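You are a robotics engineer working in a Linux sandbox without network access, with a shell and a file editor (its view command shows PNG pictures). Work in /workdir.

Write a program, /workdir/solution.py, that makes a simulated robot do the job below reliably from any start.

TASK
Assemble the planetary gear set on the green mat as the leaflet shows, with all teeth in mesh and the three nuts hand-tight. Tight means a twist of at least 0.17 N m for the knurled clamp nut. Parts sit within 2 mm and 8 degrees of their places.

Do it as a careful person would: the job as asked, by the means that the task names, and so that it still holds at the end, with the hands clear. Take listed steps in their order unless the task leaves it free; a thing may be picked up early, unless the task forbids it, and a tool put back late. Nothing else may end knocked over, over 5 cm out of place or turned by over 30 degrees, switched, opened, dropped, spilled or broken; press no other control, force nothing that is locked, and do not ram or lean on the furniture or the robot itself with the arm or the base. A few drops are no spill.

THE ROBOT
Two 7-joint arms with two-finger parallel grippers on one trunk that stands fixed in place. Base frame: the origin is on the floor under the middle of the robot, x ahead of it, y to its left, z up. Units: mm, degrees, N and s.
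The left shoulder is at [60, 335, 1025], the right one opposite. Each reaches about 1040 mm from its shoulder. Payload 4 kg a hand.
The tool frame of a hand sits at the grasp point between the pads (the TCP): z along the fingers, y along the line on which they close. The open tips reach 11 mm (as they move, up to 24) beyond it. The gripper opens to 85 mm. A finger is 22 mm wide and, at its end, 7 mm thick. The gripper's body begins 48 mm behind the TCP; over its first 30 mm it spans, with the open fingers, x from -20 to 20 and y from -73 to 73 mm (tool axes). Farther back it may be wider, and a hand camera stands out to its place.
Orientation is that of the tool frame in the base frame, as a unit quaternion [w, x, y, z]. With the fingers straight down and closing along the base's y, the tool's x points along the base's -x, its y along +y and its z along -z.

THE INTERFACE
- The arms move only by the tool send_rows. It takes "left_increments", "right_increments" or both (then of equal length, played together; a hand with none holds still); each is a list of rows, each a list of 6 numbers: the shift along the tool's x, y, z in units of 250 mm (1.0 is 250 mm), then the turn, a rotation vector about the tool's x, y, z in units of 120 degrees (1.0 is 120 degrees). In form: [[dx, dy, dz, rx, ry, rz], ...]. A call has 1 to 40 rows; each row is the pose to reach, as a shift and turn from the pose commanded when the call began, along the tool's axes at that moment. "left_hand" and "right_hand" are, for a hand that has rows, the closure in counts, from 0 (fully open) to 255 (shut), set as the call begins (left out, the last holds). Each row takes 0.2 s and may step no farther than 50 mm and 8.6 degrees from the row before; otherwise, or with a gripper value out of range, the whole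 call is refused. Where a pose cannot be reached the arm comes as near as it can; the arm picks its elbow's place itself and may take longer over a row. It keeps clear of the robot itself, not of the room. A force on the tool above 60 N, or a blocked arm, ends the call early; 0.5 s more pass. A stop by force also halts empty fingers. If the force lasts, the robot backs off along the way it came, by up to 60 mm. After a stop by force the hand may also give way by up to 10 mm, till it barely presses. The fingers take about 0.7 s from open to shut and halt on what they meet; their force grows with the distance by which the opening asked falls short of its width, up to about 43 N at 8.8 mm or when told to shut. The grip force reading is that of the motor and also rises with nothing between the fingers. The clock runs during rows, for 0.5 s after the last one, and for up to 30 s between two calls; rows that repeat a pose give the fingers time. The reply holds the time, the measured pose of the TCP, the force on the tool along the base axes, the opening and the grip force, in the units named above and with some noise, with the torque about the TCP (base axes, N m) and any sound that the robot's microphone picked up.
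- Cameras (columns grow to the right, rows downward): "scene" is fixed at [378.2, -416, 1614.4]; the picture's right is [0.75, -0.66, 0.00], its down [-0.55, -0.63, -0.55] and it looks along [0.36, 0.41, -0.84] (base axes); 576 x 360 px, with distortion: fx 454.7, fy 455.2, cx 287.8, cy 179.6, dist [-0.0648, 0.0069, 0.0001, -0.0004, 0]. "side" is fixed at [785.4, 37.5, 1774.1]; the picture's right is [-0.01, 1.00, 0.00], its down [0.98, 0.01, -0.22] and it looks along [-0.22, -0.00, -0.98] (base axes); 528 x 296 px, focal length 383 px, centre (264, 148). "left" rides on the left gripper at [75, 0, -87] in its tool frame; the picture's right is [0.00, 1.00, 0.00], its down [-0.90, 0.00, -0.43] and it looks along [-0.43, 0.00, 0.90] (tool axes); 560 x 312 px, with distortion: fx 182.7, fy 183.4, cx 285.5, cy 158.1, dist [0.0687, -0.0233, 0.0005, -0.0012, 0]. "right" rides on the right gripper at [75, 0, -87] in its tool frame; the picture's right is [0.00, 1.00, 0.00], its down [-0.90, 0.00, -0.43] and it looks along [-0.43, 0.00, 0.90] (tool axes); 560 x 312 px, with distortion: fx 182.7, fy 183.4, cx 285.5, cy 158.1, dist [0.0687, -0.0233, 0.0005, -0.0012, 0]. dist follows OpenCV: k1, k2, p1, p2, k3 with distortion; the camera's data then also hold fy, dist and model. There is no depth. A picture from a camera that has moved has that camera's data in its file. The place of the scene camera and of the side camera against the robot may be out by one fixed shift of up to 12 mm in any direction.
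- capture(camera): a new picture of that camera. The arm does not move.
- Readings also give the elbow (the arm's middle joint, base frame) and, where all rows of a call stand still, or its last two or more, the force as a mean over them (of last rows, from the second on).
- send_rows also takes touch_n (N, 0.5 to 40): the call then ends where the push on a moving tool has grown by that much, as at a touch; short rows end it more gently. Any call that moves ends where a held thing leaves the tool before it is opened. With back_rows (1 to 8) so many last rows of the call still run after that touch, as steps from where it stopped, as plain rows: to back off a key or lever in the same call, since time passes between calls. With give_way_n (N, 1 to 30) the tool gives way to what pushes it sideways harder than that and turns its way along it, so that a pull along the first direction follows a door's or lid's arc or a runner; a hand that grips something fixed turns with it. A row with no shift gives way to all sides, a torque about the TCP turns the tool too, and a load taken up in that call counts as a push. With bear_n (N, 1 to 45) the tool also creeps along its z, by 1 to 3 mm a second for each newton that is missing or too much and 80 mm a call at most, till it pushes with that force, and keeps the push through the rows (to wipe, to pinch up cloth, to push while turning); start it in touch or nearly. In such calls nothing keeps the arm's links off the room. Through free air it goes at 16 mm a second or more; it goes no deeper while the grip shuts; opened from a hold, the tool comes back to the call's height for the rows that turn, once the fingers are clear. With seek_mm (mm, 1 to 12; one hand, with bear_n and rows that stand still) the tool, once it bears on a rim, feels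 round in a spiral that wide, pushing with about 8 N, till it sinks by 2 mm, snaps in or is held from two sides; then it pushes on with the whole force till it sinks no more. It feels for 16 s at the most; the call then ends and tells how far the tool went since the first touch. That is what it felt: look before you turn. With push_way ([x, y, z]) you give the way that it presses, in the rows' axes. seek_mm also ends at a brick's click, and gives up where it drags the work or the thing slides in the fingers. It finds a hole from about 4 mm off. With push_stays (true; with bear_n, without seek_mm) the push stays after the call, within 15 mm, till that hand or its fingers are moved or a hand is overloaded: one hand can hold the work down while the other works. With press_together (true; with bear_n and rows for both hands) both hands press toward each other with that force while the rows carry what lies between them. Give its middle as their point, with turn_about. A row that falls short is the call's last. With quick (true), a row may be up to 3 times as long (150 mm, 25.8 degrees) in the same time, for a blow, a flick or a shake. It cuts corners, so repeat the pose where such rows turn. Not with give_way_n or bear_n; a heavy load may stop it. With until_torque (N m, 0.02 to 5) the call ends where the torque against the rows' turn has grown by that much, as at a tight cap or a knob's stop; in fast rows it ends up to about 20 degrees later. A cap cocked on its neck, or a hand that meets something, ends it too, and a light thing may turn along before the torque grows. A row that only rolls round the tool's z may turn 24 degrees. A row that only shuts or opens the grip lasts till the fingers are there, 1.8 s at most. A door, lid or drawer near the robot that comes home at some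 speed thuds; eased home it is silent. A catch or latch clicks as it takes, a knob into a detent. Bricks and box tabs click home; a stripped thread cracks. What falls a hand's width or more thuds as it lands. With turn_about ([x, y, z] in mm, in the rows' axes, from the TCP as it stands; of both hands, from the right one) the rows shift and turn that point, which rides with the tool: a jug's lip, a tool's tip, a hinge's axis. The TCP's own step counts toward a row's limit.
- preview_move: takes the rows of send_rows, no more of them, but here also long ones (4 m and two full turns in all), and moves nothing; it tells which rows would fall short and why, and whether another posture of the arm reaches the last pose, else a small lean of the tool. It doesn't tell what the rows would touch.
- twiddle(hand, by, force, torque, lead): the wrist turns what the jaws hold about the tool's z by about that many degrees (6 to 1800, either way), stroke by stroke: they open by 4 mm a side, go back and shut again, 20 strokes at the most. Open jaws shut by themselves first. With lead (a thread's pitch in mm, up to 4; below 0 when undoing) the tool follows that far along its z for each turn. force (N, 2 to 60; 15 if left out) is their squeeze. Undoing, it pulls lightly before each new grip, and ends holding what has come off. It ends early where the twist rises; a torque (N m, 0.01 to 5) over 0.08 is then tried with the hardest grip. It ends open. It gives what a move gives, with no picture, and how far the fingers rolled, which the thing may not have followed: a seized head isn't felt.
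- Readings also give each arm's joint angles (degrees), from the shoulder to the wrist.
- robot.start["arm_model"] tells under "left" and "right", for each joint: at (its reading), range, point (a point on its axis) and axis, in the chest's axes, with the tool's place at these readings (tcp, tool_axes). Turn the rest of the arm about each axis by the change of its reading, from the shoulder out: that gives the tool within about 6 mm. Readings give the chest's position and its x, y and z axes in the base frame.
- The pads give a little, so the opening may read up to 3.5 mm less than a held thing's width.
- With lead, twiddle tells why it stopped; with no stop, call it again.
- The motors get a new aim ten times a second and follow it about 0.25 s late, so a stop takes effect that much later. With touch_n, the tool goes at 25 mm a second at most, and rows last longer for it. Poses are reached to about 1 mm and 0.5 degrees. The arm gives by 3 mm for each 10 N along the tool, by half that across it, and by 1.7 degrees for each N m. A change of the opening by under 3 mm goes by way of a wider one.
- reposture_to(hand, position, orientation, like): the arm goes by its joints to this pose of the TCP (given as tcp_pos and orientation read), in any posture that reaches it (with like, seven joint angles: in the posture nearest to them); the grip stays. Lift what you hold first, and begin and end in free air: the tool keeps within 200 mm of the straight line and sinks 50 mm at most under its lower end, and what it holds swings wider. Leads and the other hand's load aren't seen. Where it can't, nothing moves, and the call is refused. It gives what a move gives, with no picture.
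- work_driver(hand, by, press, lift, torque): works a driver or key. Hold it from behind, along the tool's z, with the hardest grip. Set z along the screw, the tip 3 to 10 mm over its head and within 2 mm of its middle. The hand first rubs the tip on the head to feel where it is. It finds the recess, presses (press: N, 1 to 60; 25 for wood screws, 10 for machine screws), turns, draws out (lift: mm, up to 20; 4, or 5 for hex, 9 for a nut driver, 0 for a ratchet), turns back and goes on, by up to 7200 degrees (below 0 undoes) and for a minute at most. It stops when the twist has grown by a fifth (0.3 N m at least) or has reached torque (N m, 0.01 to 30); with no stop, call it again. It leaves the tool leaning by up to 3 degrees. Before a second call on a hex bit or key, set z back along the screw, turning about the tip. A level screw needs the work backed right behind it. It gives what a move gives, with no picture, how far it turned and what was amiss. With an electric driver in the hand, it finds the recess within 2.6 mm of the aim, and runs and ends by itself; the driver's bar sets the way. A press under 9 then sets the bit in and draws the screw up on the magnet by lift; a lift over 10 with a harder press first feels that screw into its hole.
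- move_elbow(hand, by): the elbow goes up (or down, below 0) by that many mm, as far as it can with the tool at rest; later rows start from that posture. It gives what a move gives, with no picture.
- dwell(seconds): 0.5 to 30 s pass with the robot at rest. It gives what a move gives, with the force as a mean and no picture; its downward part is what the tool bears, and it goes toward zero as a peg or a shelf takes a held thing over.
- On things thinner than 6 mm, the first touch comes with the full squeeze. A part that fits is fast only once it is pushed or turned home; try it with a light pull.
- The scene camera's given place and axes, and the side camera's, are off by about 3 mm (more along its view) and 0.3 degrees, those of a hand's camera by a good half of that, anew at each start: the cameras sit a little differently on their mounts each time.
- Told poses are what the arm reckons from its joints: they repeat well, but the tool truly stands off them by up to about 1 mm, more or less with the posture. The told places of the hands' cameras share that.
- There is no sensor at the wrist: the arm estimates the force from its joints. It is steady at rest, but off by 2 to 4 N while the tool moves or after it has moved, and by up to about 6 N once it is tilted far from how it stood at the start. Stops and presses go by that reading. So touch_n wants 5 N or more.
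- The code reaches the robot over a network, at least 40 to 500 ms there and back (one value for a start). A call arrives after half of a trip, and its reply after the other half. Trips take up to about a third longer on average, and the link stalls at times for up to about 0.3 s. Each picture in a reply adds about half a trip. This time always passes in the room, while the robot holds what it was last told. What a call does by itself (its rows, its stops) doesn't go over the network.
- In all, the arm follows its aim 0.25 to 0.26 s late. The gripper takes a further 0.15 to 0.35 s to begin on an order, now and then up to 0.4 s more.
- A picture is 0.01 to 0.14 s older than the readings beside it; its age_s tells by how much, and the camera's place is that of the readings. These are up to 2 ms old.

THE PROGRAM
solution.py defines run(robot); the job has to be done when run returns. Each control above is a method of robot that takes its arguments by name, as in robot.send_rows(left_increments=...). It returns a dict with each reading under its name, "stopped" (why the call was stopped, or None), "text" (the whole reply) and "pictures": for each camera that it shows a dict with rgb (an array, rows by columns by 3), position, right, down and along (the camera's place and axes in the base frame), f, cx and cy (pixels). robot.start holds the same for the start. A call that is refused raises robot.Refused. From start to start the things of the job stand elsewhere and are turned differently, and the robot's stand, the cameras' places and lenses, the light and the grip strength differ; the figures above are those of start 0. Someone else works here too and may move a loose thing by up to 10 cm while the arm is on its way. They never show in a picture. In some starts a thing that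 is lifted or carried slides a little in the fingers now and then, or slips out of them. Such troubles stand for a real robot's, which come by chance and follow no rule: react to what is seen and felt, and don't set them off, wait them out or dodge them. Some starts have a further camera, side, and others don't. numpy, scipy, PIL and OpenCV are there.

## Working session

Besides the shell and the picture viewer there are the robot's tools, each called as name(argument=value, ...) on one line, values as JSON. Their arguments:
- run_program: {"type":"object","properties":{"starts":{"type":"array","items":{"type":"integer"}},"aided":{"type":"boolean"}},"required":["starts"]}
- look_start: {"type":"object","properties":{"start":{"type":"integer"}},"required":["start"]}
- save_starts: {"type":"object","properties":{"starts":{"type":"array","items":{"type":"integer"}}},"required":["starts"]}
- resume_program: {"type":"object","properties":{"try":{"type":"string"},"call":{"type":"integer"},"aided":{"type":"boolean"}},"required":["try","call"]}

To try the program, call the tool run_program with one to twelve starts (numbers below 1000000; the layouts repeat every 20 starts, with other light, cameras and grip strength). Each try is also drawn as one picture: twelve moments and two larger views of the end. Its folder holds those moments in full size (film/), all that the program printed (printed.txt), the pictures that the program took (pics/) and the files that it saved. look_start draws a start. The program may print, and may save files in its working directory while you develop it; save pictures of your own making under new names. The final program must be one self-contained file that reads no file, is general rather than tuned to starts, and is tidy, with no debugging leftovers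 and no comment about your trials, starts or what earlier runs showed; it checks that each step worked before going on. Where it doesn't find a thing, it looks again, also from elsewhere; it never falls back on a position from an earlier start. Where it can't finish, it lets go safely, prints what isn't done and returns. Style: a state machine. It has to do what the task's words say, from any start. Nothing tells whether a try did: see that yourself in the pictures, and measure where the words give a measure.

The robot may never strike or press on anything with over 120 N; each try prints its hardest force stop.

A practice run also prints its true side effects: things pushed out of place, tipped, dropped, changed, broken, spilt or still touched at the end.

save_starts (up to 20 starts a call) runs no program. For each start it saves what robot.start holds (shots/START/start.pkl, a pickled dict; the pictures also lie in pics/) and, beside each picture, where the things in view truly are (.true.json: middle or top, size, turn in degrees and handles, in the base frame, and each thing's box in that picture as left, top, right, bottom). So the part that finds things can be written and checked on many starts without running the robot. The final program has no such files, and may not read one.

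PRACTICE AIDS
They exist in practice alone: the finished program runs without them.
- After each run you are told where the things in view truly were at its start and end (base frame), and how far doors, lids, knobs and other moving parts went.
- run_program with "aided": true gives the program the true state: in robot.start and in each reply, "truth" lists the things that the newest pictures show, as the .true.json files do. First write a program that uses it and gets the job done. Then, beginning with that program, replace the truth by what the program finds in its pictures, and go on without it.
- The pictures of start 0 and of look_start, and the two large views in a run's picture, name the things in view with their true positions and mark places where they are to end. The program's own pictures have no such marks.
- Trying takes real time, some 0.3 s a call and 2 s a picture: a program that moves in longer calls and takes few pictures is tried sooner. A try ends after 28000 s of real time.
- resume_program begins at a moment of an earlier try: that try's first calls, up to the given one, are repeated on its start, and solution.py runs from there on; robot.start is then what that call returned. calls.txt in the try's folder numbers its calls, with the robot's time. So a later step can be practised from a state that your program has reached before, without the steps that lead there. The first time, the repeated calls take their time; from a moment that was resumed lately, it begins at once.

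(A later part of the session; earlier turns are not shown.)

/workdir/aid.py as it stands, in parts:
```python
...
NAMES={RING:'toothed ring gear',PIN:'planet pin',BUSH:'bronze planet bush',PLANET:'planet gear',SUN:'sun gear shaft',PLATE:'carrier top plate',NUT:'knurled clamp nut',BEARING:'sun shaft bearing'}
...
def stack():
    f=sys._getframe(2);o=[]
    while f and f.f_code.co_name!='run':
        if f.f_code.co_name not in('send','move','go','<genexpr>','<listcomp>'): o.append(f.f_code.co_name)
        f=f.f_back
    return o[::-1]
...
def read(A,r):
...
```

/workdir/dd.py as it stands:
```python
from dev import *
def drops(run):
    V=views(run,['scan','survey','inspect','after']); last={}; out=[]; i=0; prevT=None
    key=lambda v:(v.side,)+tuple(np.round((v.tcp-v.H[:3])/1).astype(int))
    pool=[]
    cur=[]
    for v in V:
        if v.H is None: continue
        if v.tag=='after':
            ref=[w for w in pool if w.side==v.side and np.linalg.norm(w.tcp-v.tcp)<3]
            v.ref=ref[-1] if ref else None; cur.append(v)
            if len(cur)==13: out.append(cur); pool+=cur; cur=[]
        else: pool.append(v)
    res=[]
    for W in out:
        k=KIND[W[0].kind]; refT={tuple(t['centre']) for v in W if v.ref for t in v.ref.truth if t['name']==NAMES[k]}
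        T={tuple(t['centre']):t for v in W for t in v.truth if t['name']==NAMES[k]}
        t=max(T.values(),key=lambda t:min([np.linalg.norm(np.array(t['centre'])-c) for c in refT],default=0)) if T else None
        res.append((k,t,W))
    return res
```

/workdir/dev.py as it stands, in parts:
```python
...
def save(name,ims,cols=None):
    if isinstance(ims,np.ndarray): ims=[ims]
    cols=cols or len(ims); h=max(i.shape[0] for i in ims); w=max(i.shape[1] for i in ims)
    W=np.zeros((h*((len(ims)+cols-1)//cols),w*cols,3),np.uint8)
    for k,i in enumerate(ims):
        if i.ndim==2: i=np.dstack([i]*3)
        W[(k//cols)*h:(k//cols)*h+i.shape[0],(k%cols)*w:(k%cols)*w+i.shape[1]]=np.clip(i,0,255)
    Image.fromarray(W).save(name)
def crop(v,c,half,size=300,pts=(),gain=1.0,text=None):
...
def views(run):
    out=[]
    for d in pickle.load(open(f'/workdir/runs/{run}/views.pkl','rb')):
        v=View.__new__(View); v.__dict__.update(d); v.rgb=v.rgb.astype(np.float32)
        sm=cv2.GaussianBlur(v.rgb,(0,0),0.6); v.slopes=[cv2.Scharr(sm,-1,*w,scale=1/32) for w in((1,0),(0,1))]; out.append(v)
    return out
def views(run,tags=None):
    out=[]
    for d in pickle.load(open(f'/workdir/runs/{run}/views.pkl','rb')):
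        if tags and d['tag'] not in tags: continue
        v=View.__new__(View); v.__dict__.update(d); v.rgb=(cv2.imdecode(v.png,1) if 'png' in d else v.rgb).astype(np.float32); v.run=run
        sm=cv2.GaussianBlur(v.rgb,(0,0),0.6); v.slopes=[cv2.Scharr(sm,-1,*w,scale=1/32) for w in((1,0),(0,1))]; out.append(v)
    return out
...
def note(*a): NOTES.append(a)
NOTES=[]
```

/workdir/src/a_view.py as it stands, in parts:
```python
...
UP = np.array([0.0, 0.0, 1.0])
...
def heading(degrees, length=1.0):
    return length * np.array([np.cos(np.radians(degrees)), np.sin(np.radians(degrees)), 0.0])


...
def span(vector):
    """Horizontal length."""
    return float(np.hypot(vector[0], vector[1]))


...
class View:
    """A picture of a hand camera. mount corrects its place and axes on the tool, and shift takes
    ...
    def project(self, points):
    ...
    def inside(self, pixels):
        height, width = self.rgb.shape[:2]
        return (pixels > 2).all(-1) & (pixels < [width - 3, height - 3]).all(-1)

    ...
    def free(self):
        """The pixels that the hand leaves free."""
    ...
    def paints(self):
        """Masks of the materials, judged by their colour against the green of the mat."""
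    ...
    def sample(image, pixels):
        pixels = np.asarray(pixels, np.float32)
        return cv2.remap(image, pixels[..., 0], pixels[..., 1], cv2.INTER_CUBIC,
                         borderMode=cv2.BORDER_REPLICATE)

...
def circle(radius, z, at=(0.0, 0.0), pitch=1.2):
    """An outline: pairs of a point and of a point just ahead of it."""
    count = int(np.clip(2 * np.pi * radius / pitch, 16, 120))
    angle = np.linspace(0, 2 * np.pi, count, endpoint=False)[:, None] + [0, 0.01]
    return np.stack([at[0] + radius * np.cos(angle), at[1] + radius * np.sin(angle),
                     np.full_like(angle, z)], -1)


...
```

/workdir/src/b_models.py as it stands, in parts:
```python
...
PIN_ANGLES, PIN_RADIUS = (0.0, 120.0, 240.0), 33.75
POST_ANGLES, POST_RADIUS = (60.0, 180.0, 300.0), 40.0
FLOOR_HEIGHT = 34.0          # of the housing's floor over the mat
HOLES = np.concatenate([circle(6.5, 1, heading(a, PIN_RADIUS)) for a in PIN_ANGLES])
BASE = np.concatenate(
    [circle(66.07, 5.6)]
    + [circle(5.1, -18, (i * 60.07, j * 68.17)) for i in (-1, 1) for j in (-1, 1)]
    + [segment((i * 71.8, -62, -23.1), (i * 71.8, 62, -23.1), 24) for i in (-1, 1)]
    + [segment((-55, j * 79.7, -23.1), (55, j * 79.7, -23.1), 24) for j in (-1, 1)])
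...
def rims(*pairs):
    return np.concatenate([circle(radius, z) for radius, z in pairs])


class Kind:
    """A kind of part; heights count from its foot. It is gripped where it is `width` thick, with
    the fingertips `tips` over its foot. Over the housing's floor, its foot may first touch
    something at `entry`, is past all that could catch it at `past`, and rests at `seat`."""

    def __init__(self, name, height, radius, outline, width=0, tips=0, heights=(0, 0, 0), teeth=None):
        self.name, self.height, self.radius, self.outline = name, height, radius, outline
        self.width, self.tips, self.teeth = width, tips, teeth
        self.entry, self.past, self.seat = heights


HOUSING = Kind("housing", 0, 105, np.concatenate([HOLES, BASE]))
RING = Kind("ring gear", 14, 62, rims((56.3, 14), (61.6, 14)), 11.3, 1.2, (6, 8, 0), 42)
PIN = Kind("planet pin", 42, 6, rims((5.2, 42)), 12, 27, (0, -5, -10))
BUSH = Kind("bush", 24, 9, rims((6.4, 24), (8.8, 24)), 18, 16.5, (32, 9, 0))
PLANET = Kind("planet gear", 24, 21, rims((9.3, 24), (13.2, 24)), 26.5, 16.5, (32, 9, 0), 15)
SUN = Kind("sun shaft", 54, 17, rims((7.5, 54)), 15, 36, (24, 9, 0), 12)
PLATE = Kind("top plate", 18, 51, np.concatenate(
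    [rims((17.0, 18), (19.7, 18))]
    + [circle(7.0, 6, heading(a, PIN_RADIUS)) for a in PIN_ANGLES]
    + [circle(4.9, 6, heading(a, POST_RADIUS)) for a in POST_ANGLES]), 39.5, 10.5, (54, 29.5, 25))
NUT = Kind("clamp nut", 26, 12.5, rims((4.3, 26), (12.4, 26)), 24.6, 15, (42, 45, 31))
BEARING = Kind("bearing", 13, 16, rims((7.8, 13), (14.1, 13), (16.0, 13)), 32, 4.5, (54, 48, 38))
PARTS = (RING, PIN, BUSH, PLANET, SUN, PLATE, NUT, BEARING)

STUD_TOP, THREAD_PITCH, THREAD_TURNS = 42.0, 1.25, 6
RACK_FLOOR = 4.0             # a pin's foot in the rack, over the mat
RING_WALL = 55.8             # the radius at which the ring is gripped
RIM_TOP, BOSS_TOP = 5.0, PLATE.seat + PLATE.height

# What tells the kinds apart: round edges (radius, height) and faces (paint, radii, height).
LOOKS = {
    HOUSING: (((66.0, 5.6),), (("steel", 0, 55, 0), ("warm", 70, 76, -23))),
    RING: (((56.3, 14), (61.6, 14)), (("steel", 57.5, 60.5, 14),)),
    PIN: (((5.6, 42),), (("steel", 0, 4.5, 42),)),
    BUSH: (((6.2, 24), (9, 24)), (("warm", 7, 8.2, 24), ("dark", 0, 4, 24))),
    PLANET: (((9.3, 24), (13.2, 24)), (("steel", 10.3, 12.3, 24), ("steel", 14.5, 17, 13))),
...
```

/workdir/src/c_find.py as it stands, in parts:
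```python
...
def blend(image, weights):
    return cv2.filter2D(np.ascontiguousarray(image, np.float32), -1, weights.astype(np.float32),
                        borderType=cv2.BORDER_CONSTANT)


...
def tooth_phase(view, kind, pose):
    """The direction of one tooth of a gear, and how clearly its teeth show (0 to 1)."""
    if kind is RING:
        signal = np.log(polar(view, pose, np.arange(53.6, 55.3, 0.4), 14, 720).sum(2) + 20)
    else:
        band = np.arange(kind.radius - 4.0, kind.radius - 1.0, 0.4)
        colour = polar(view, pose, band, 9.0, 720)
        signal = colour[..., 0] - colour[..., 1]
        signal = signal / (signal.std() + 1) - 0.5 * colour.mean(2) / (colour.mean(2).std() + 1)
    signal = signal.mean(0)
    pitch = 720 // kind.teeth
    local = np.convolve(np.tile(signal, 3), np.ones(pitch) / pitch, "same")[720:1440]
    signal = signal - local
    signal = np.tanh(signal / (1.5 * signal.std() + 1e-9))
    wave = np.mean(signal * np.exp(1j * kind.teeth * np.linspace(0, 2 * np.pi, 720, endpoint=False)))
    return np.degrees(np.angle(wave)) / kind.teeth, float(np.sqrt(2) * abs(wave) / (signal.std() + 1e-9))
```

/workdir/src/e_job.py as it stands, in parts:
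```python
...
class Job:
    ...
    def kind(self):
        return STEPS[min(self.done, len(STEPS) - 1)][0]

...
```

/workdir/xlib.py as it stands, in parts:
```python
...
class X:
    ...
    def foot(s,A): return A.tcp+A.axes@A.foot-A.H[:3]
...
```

View /workdir/v/a.png

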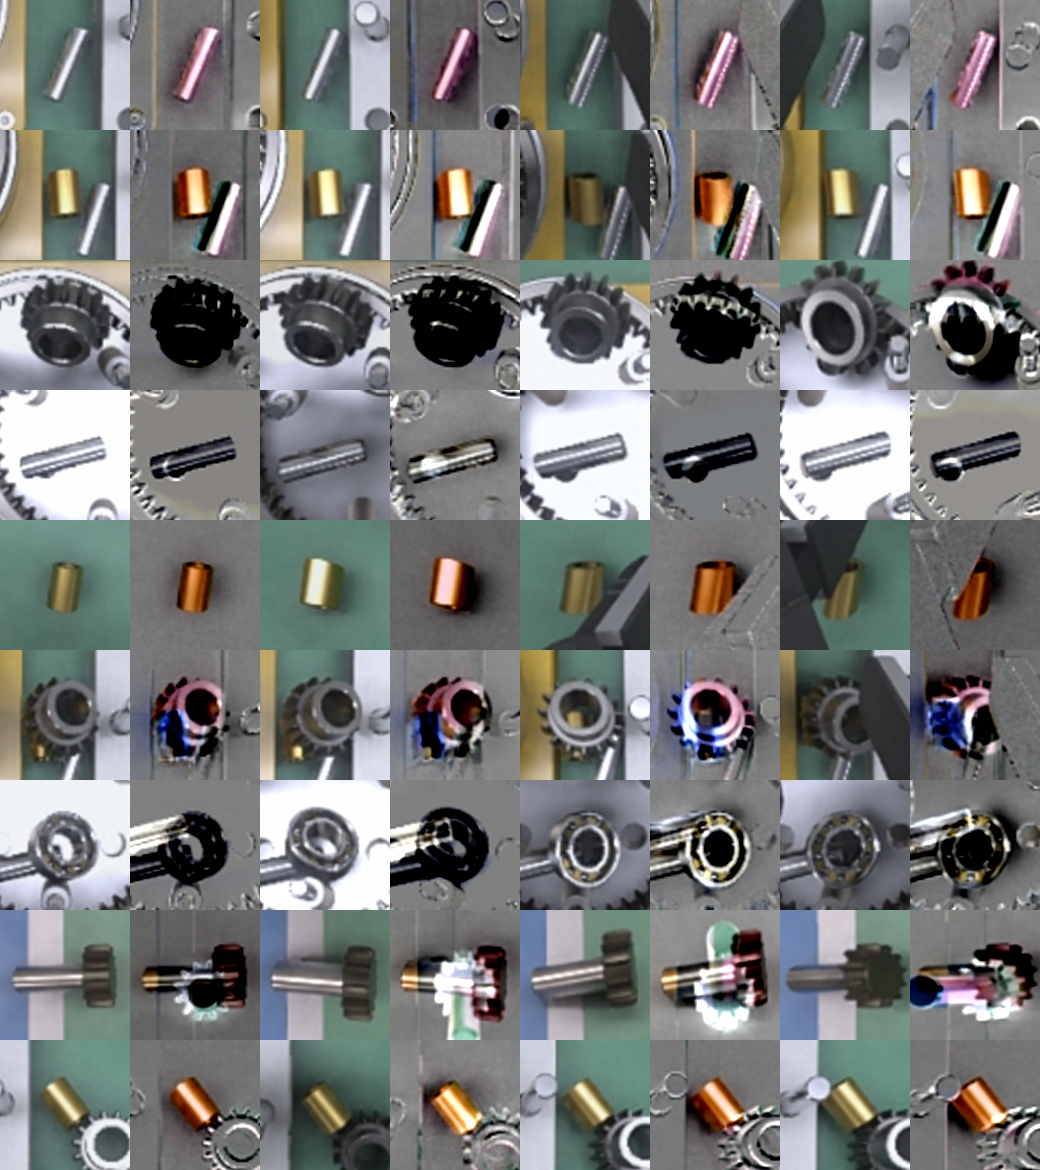

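```bash
cd /workdir && python3 - <<'E'
s=open('src/b_models.py').read()
i=s.index('class Kind:');j=s.index('PARTS = ')
s=s[:i]+'''class Kind:
    """A kind of part; heights count from its foot. Its profile is a stack of cylinders (radius, top).
    Upright, it is gripped where it is `width` thick, with the fingertips `tips` over its foot; on its
    side, at `waist`. Over the housing's floor, its foot may first touch something at `entry`, is past
    all that could catch it at `past`, and rests at `seat`."""

    def __init__(self, name, profile, outline, grips=(0, 0, 0), heights=(0, 0, 0), teeth=None):
        self.name, self.outline, self.teeth = name, outline, teeth
        self.radius, self.height = max(profile)[0], profile[-1][1]
        self.stack = [(radius, low, high) for (_, low), (radius, high) in zip([(0, 0)] + profile, profile)]
        self.width, self.tips, self.waist = grips
        self.entry, self.past, self.seat = heights

    def shell(self, foot, axis=UP):
        """For each of its cylinders, points on both rims."""
        across = np.cross(axis, np.eye(3)[np.argmin(np.abs(axis))])
        across /= np.linalg.norm(across)
        spokes = SPOKES @ [across, np.cross(axis, across)]
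        return np.array([np.r_[low * axis + radius * spokes, high * axis + radius * spokes]
                         for radius, low, high in self.stack]) + foot


HOUSING = Kind("housing", [(105, 0)], np.concatenate([HOLES, BASE]))
RING = Kind("ring gear", [(62, 14)], rims((56.3, 14), (61.6, 14)), (11.3, 1.2, 7), (6, 8, 0), 42)
PIN = Kind("planet pin", [(6, 42)], rims((5.2, 42)), (12, 27, 22), (0, -5, -10))
BUSH = Kind("bush", [(9, 24)], rims((6.4, 24), (8.8, 24)), (18, 16.5, 14), (32, 9, 0))
PLANET = Kind("planet gear", [(20, 13), (13.2, 24)], rims((9.3, 24), (13.2, 24)),
              (26.5, 16.5, 14), (32, 9, 0), 15)
SUN = Kind("sun shaft", [(16.5, 14), (7.5, 54)], rims((7.5, 54)), (15, 36, 34), (24, 9, 0), 12)
PLATE = Kind("top plate", [(48, 6), (19.7, 18)], np.concatenate(
    [rims((17.0, 18), (19.7, 18))]
    + [circle(7.0, 6, heading(a, PIN_RADIUS)) for a in PIN_ANGLES]
    + [circle(4.9, 6, heading(a, POST_RADIUS)) for a in POST_ANGLES]), (39.5, 10.5, 16), (54, 29.5, 25))
NUT = Kind("clamp nut", [(8, 14), (12.4, 26)], rims((4.3, 26), (12.4, 26)), (24.6, 15, 20), (42, 45, 31))
BEARING = Kind("bearing", [(16, 13)], rims((7.8, 13), (14.1, 13), (16.0, 13)), (32, 4.5, 13.5), (54, 48, 38))
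'''+s[j:]
s=s.replace('''HOLES = np''','''SPOKES = np.array([heading(a)[:2] for a in range(0, 360, 20)])
HOLES = np''')
s=s.replace('''RING_WALL = 55.8             # the radius at which the ring is gripped''','''RING_BORE, RING_WALL = 51.0, 55.8       # radii: inside its teeth, and where it is gripped''')
s=s.replace('''PARTS = (RING, PIN, BUSH, PLANET, SUN, PLATE, NUT, BEARING)
''','''PARTS = (RING, PIN, BUSH, PLANET, SUN, PLATE, NUT, BEARING)
EITHER_WAY_UP = (RING, PIN, BUSH, BEARING)
''')
open('src/b_models.py','w').write(s)
s=open('src/c_find.py').read()
s=s.replace('np.arange(kind.radius - 4.0, kind.radius - 1.0, 0.4)','kind.teeth * 1.25 + np.arange(-1.8, 1.2, 0.4)')
s+='''

# ---------------------------------------------------------------- finding a part that has fallen


def cover(view, shell, mask, corner=(0, 0)):
    """Fills the pixels that a part covers."""
    for pixels in view.project(shell) - corner:
        cv2.fillConvexPoly(mask, cv2.convexHull(np.int32(pixels * 16)), 1, shift=4)


def news(view, earlier, blind):
    """From two views from the same place, for each pixel: 1 where something new shows, -1 where
    nothing does, and 0 where the hand or one of the blind shells leaves that open."""
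    ground = view.eye + np.array([(x, y, -220) for x in (-120, 120) for y in (-180, 180)])
    warp = cv2.findHomography(earlier.project(ground), view.project(ground))[0]
    before = cv2.warpPerspective(earlier.rgb, warp, view.free.shape[::-1], borderMode=cv2.BORDER_REPLICATE)
    gain = np.median(((view.rgb + 10) / (before + 10))[view.free > 0])
    now, then = (np.log(cv2.GaussianBlur(np.minimum(rgb, 245 * min(gain, 1)), (0, 0), 0.6))
                 @ np.float32([[0, 11, 0], [3.5, -11, -11], [0, 0, 11]])
                 for rgb in (view.rgb + 10, (before + 10) * gain))
    near = np.ones((2, 2))
    step = np.maximum(now - cv2.dilate(then, near), cv2.erode(then, near) - now).clip(0)
    hidden = 1 - view.free
    for shell in blind:
        cover(view, shell, hidden)
    evidence = np.clip(2 * np.linalg.norm(step, axis=2) - 1.5, -1, 1) * (1 - hidden)
    return np.where(view.paints["mat"] * view.free > 0, np.float32(-1), evidence)


def support(views, maps, kind, centre, axis, rim=0):
    """The new area (mm2) that a part in that pose explains, and the area that it covers. With rim,
    the same for a band of so many pixels round it."""
    shell, areas = kind.shell(centre - kind.height / 2 * axis, axis), []
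    for view, evidence in zip(views, maps):
        scale = view.focal[0] / (view.eye[2] - centre[2])
        size = int(2.6 * scale * np.hypot(kind.radius, kind.height / 2)) + 2 * rim
        corner = np.round(view.project(centre) - size / 2)
        mask = np.zeros((size, size), np.float32)
        cover(view, shell, mask, corner)
        if kind is RING:
            bore = centre + (shell[0].reshape(2, -1, 3).mean(0) - centre) * RING_BORE / RING.radius
            cv2.fillConvexPoly(mask, np.int32(view.project(bore) - corner), 0)
        if rim:
            mask = cv2.dilate(mask, np.ones((2 * rim + 1,) * 2)) - mask
        patch = cv2.getRectSubPix(evidence, (size, size), tuple(corner + (size - 1) / 2))
        areas.append((max(np.vdot(mask, patch), -mask.sum() * (1 if rim else 0.3)), mask.sum()) / scale ** 2)
    return np.mean(areas, 0)


def fit_stray(views, maps, kind, centre, ground):
    """Breeds poses (centre, axis) until one fits the new area. Low ones are favoured."""
    random, unit = np.random.default_rng(0), 2 * kind.radius * kind.height

    def rated(centre, axis):
        axis = axis / np.linalg.norm(axis)
        low = kind.shell(centre - kind.height / 2 * axis, axis)[..., 2].min() - ground
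        centre = centre - min(low + 1, 0) * UP
        return support(views, maps, kind, centre, axis)[0] - 0.004 * unit * max(low, 0), centre, axis

    best = [rated(centre + random.normal(0, 4, 3), random.normal(size=3)) for _ in range(300)]
    for spread in np.geomspace(4, 0.3, 14):
        best = sorted(best, key=lambda pose: -pose[0])[:16]
        for _, centre, axis in best * 7:
            way = random.choice((1, 1, -1))
            best.append(rated(centre + random.normal(0, spread, 3) + (way < 0) * random.normal(0, 7) * axis,
                              way * axis + random.normal(0, spread / 14, 3)))
    return max(best, key=lambda pose: pose[0])[1:]


def find_stray(views, earlier, blind, kind, middle, reach):
    """The foot and the axis of a part that has come to lie within reach of middle, a place on the mat,
    since the earlier views; or None."""
    maps = [news(view, old, blind) for view, old in zip(views, earlier)]
    steps = [np.arange(-half, half, 2.0) for half in np.broadcast_to(reach, 2)]
    places = np.stack(np.meshgrid(*steps, np.arange(6, 100, 6), indexing="ij"), -1) + middle
    radius = 2 * np.hypot(*np.mgrid[-32:33, -32:33])
    shape = (radius <= kind.radius) & (radius >= RING_BORE * (kind is RING))
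    votes, voters = 0, 1
    for view, evidence in zip(views, maps):
        pixels = view.project(places).reshape(len(places), -1, 2)
        seen = np.float32(view.inside(pixels)) * view.sample(evidence, pixels)
        votes = votes + blend(np.maximum(seen, 0.3 * seen).reshape(places.shape[:3]), shape / shape.sum())
        voters = voters + blend(np.abs(seen).reshape(places.shape[:3]), shape / shape.sum())
    votes, found = votes / voters, []
    for _ in range(3):
        place = places[np.unravel_index(votes.argmax(), votes.shape)]
        if votes.max() < 0.15:
            break
        votes[np.hypot(*(places - place)[..., :2].T).T < 25] = 0
        order = sorted(range(len(views)), key=lambda i: span(views[i].eye - place)
                       + 999 * (views[i].sample(views[i].free, views[i].project(place[None, None]))[0, 0] < 0.5))[:4]
        near = [views[i] for i in order], [maps[i] for i in order]
        centre, axis = fit_stray(*near, kind, place, middle[2])
        inner, outer = (np.divide(*support(*near, kind, centre, axis, rim)) for rim in (0, 4))
        note(inner, outer, place)
        found.append((inner - max(outer, -0.5) / 2, centre - kind.height / 2 * axis, axis))
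    score, *pose = max(found, key=lambda pose: pose[0], default=(0,))
    return pose if score > 0.5 else None
'''
open('src/c_find.py','w').write(s)
E
cat > t16.py <<'E'
from dd import *
import time,sys
ims=[]
for r in sys.argv[1:]:
    for k,t,W in drops(r):
        c=np.array(t['centre'],float); H=W[0].H[:3]; sg=1 if W[0].side=='left' else -1
        # blind: this kind's parts seen in the reference that are gone
        now={tuple(x['centre']) for v in W for x in v.truth}
        blind=[]
        for v in W:
            for x in (v.ref.truth if v.ref else []):
                kk=[q for q in NAMES if NAMES[q]==x['name']][0]
                if x['tilt']<3 and min(np.linalg.norm(np.array(x['centre'])-n) for n in now)>3: blind.append(kk.shell(np.array(x['centre'])-kk.height/2*UP))
        if span(c-H)<70:
            V=[v for v in W[9:] if v.ref]; mid=H-[0,0,34]; reach=100
        else:
            V=W[:9]; mid=H+[10,25+195*sg,-34]; reach=(250,220); blind.append(Kind('',[(64,45)],None).shell(H))
        if not V: print('no ref'); continue
        NOTES.clear();t0=time.time();p=find_stray(V,[v.ref for v in V],blind,k,mid,reach)
        print(r[-2:],k.name,t['centre'],t['tilt'],'->',None if p is None else ((p[0]+k.height/2*p[1]-c).round(1),round(np.degrees(np.arccos(p[1][2])))),[(round(a,2),round(b,2),int(span(q-c))) for a,b,q in NOTES],'%.0fs'%(time.time()-t0))
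        for v in sorted(V,key=lambda v:span(v.eye-c))[:2]:
            ims.append(crop(v,c,32,150,[] if p is None else [k.shell(*p).reshape(-1,3)]))
            d=View.__new__(View); d.__dict__.update(v.__dict__); d.rgb=np.dstack([128+120*news(v,v.ref,blind)]*3); ims.append(crop(d,c,32,150))
save('v/a.png',ims,8)
E
python3 t16.py 022_start10 022_start11 | sed 's/np.float[0-9]*//g'
```

```text
10 planet pin [676.0, -63.0, 736.0] 90 -> (array([-0.4, -0.9,  2.1]), 85) [((0.86), (-0.67), 1), ((0.09), (-0.28), 30), ((-0.05), (-0.06), 29)] 5s
10 bush [688.0, -52.0, 739.0] 90 -> (array([-0.7,  0.6,  2.1]), 84) [((0.98), (-0.27), 2), ((0.83), (-0.17), 23), ((0.1), (-0.25), 29)] 5s
10 planet gear [744.0, 30.0, 786.0] 41 -> (array([  5.5,  -1.2, -27.2]), 170) [((0.66), (-0.25), 2), ((0.65), (-0.24), 27), ((0.66), (-0.24), 26)] 4s
10 planet pin [693.0, 59.0, 770.0] 90 -> (array([-0.5,  0.2, -0.3]), 80) [((0.45), (-0.84), 0)] 1s
10 bush [583.0, 139.0, 739.0] 90 -> None [((0.17), (-0.15), 56)] 3s
10 planet gear [696.0, -62.0, 757.0] 15 -> (array([ -1.2,   6.6, -15.6]), 179) [((0.72), (-0.07), 8), ((0.71), (-0.06), 33), ((0.65), (-0.13), 18)] 6s
10 bearing [688.0, 36.0, 777.0] 30 -> (array([-2. ,  0. , -8.4]), 12) [((0.71), (-0.33), 1), ((0.7), (-0.31), 27)] 2s
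10 sun shaft [648.0, 399.0, 743.0] 103 -> None [((-0.12), (-0.95), 272), ((0.18), (-0.74), 12), ((-0.12), (-0.96), 140)] 5s
10 bush [696.0, -129.0, 739.0] 90 -> (array([-0.4,  0.4,  2.1]), 88) [((0.95), (-0.6), 1), ((0.01), (-0.75), 199)] 4s
11 planet pin [694.0, -59.0, 736.0] 90 -> (array([-1.2,  0. ,  0.8]), 86) [((0.8), (-0.65), 13), ((0.74), (-0.62), 12), ((-0.1), (-0.3), 39)] 7s
11 bush [565.0, -229.0, 739.0] 90 -> (array([-1.6, -0.2,  1.7]), 95) [((0.95), (-0.71), 4), ((0.94), (-0.7), 21)] 6s
11 planet gear [808.0, -195.0, 742.0] 0 -> (array([-2.3, -2.5,  3.7]), 128) [((0.4), (-0.69), 1), ((0.4), (-0.7), 24)] 5s
11 clamp nut [728.0, 261.0, 743.0] 0 -> (array([-0.5, -0.9,  0.6]), 6) [((0.74), (-0.81), 1)] 3s
11 planet pin [722.0, -61.0, 744.0] 115 -> (array([-2. ,  2.2, -1. ]), 112) [((0.68), (-0.53), 3), ((0.73), (-0.57), 22), ((0.01), (-0.39), 35)] 6s
11 bush [985.0, 375.0, 9.0] 90 -> (array([-418.9, -603.8,  731.4]), 97) [((0.28), (-0.97), 732)] 4s
11 clamp nut [684.0, 231.0, 743.0] 0 -> (array([1.5, 0.8, 0.2]), 11) [((0.6), (-0.9), 1)] 4s
11 planet gear [727.0, 55.0, 784.0] 90 -> (array([ -1. ,  -0. , -19.6]), 98) [((0.73), (-0.36), 1), ((0.69), (-0.35), 23)] 4s
11 bearing [832.0, -285.0, 736.0] 180 -> None [((0.12), (-0.72), 2)] 4s
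11 sun shaft [593.0, 208.0, 743.0] 103 -> (array([ 0.6, -0.3, -0.3]), 101) [((0.49), (-0.83), 14), ((0.6), (-0.85), 11)] 4s
11 clamp nut [769.0, 285.0, 742.0] 90 -> (array([-0.5, -0.3,  1.3]), 90) [((0.6), (-0.96), 0)] 3s
11 bush [639.0, -23.0, 752.0] 0 -> (array([-1.4,  3.7, -6.2]), 119) [((0.63), (-0.41), 1), ((0.62), (-0.37), 23), ((0.0), (-0.04), 39)] 5s
```

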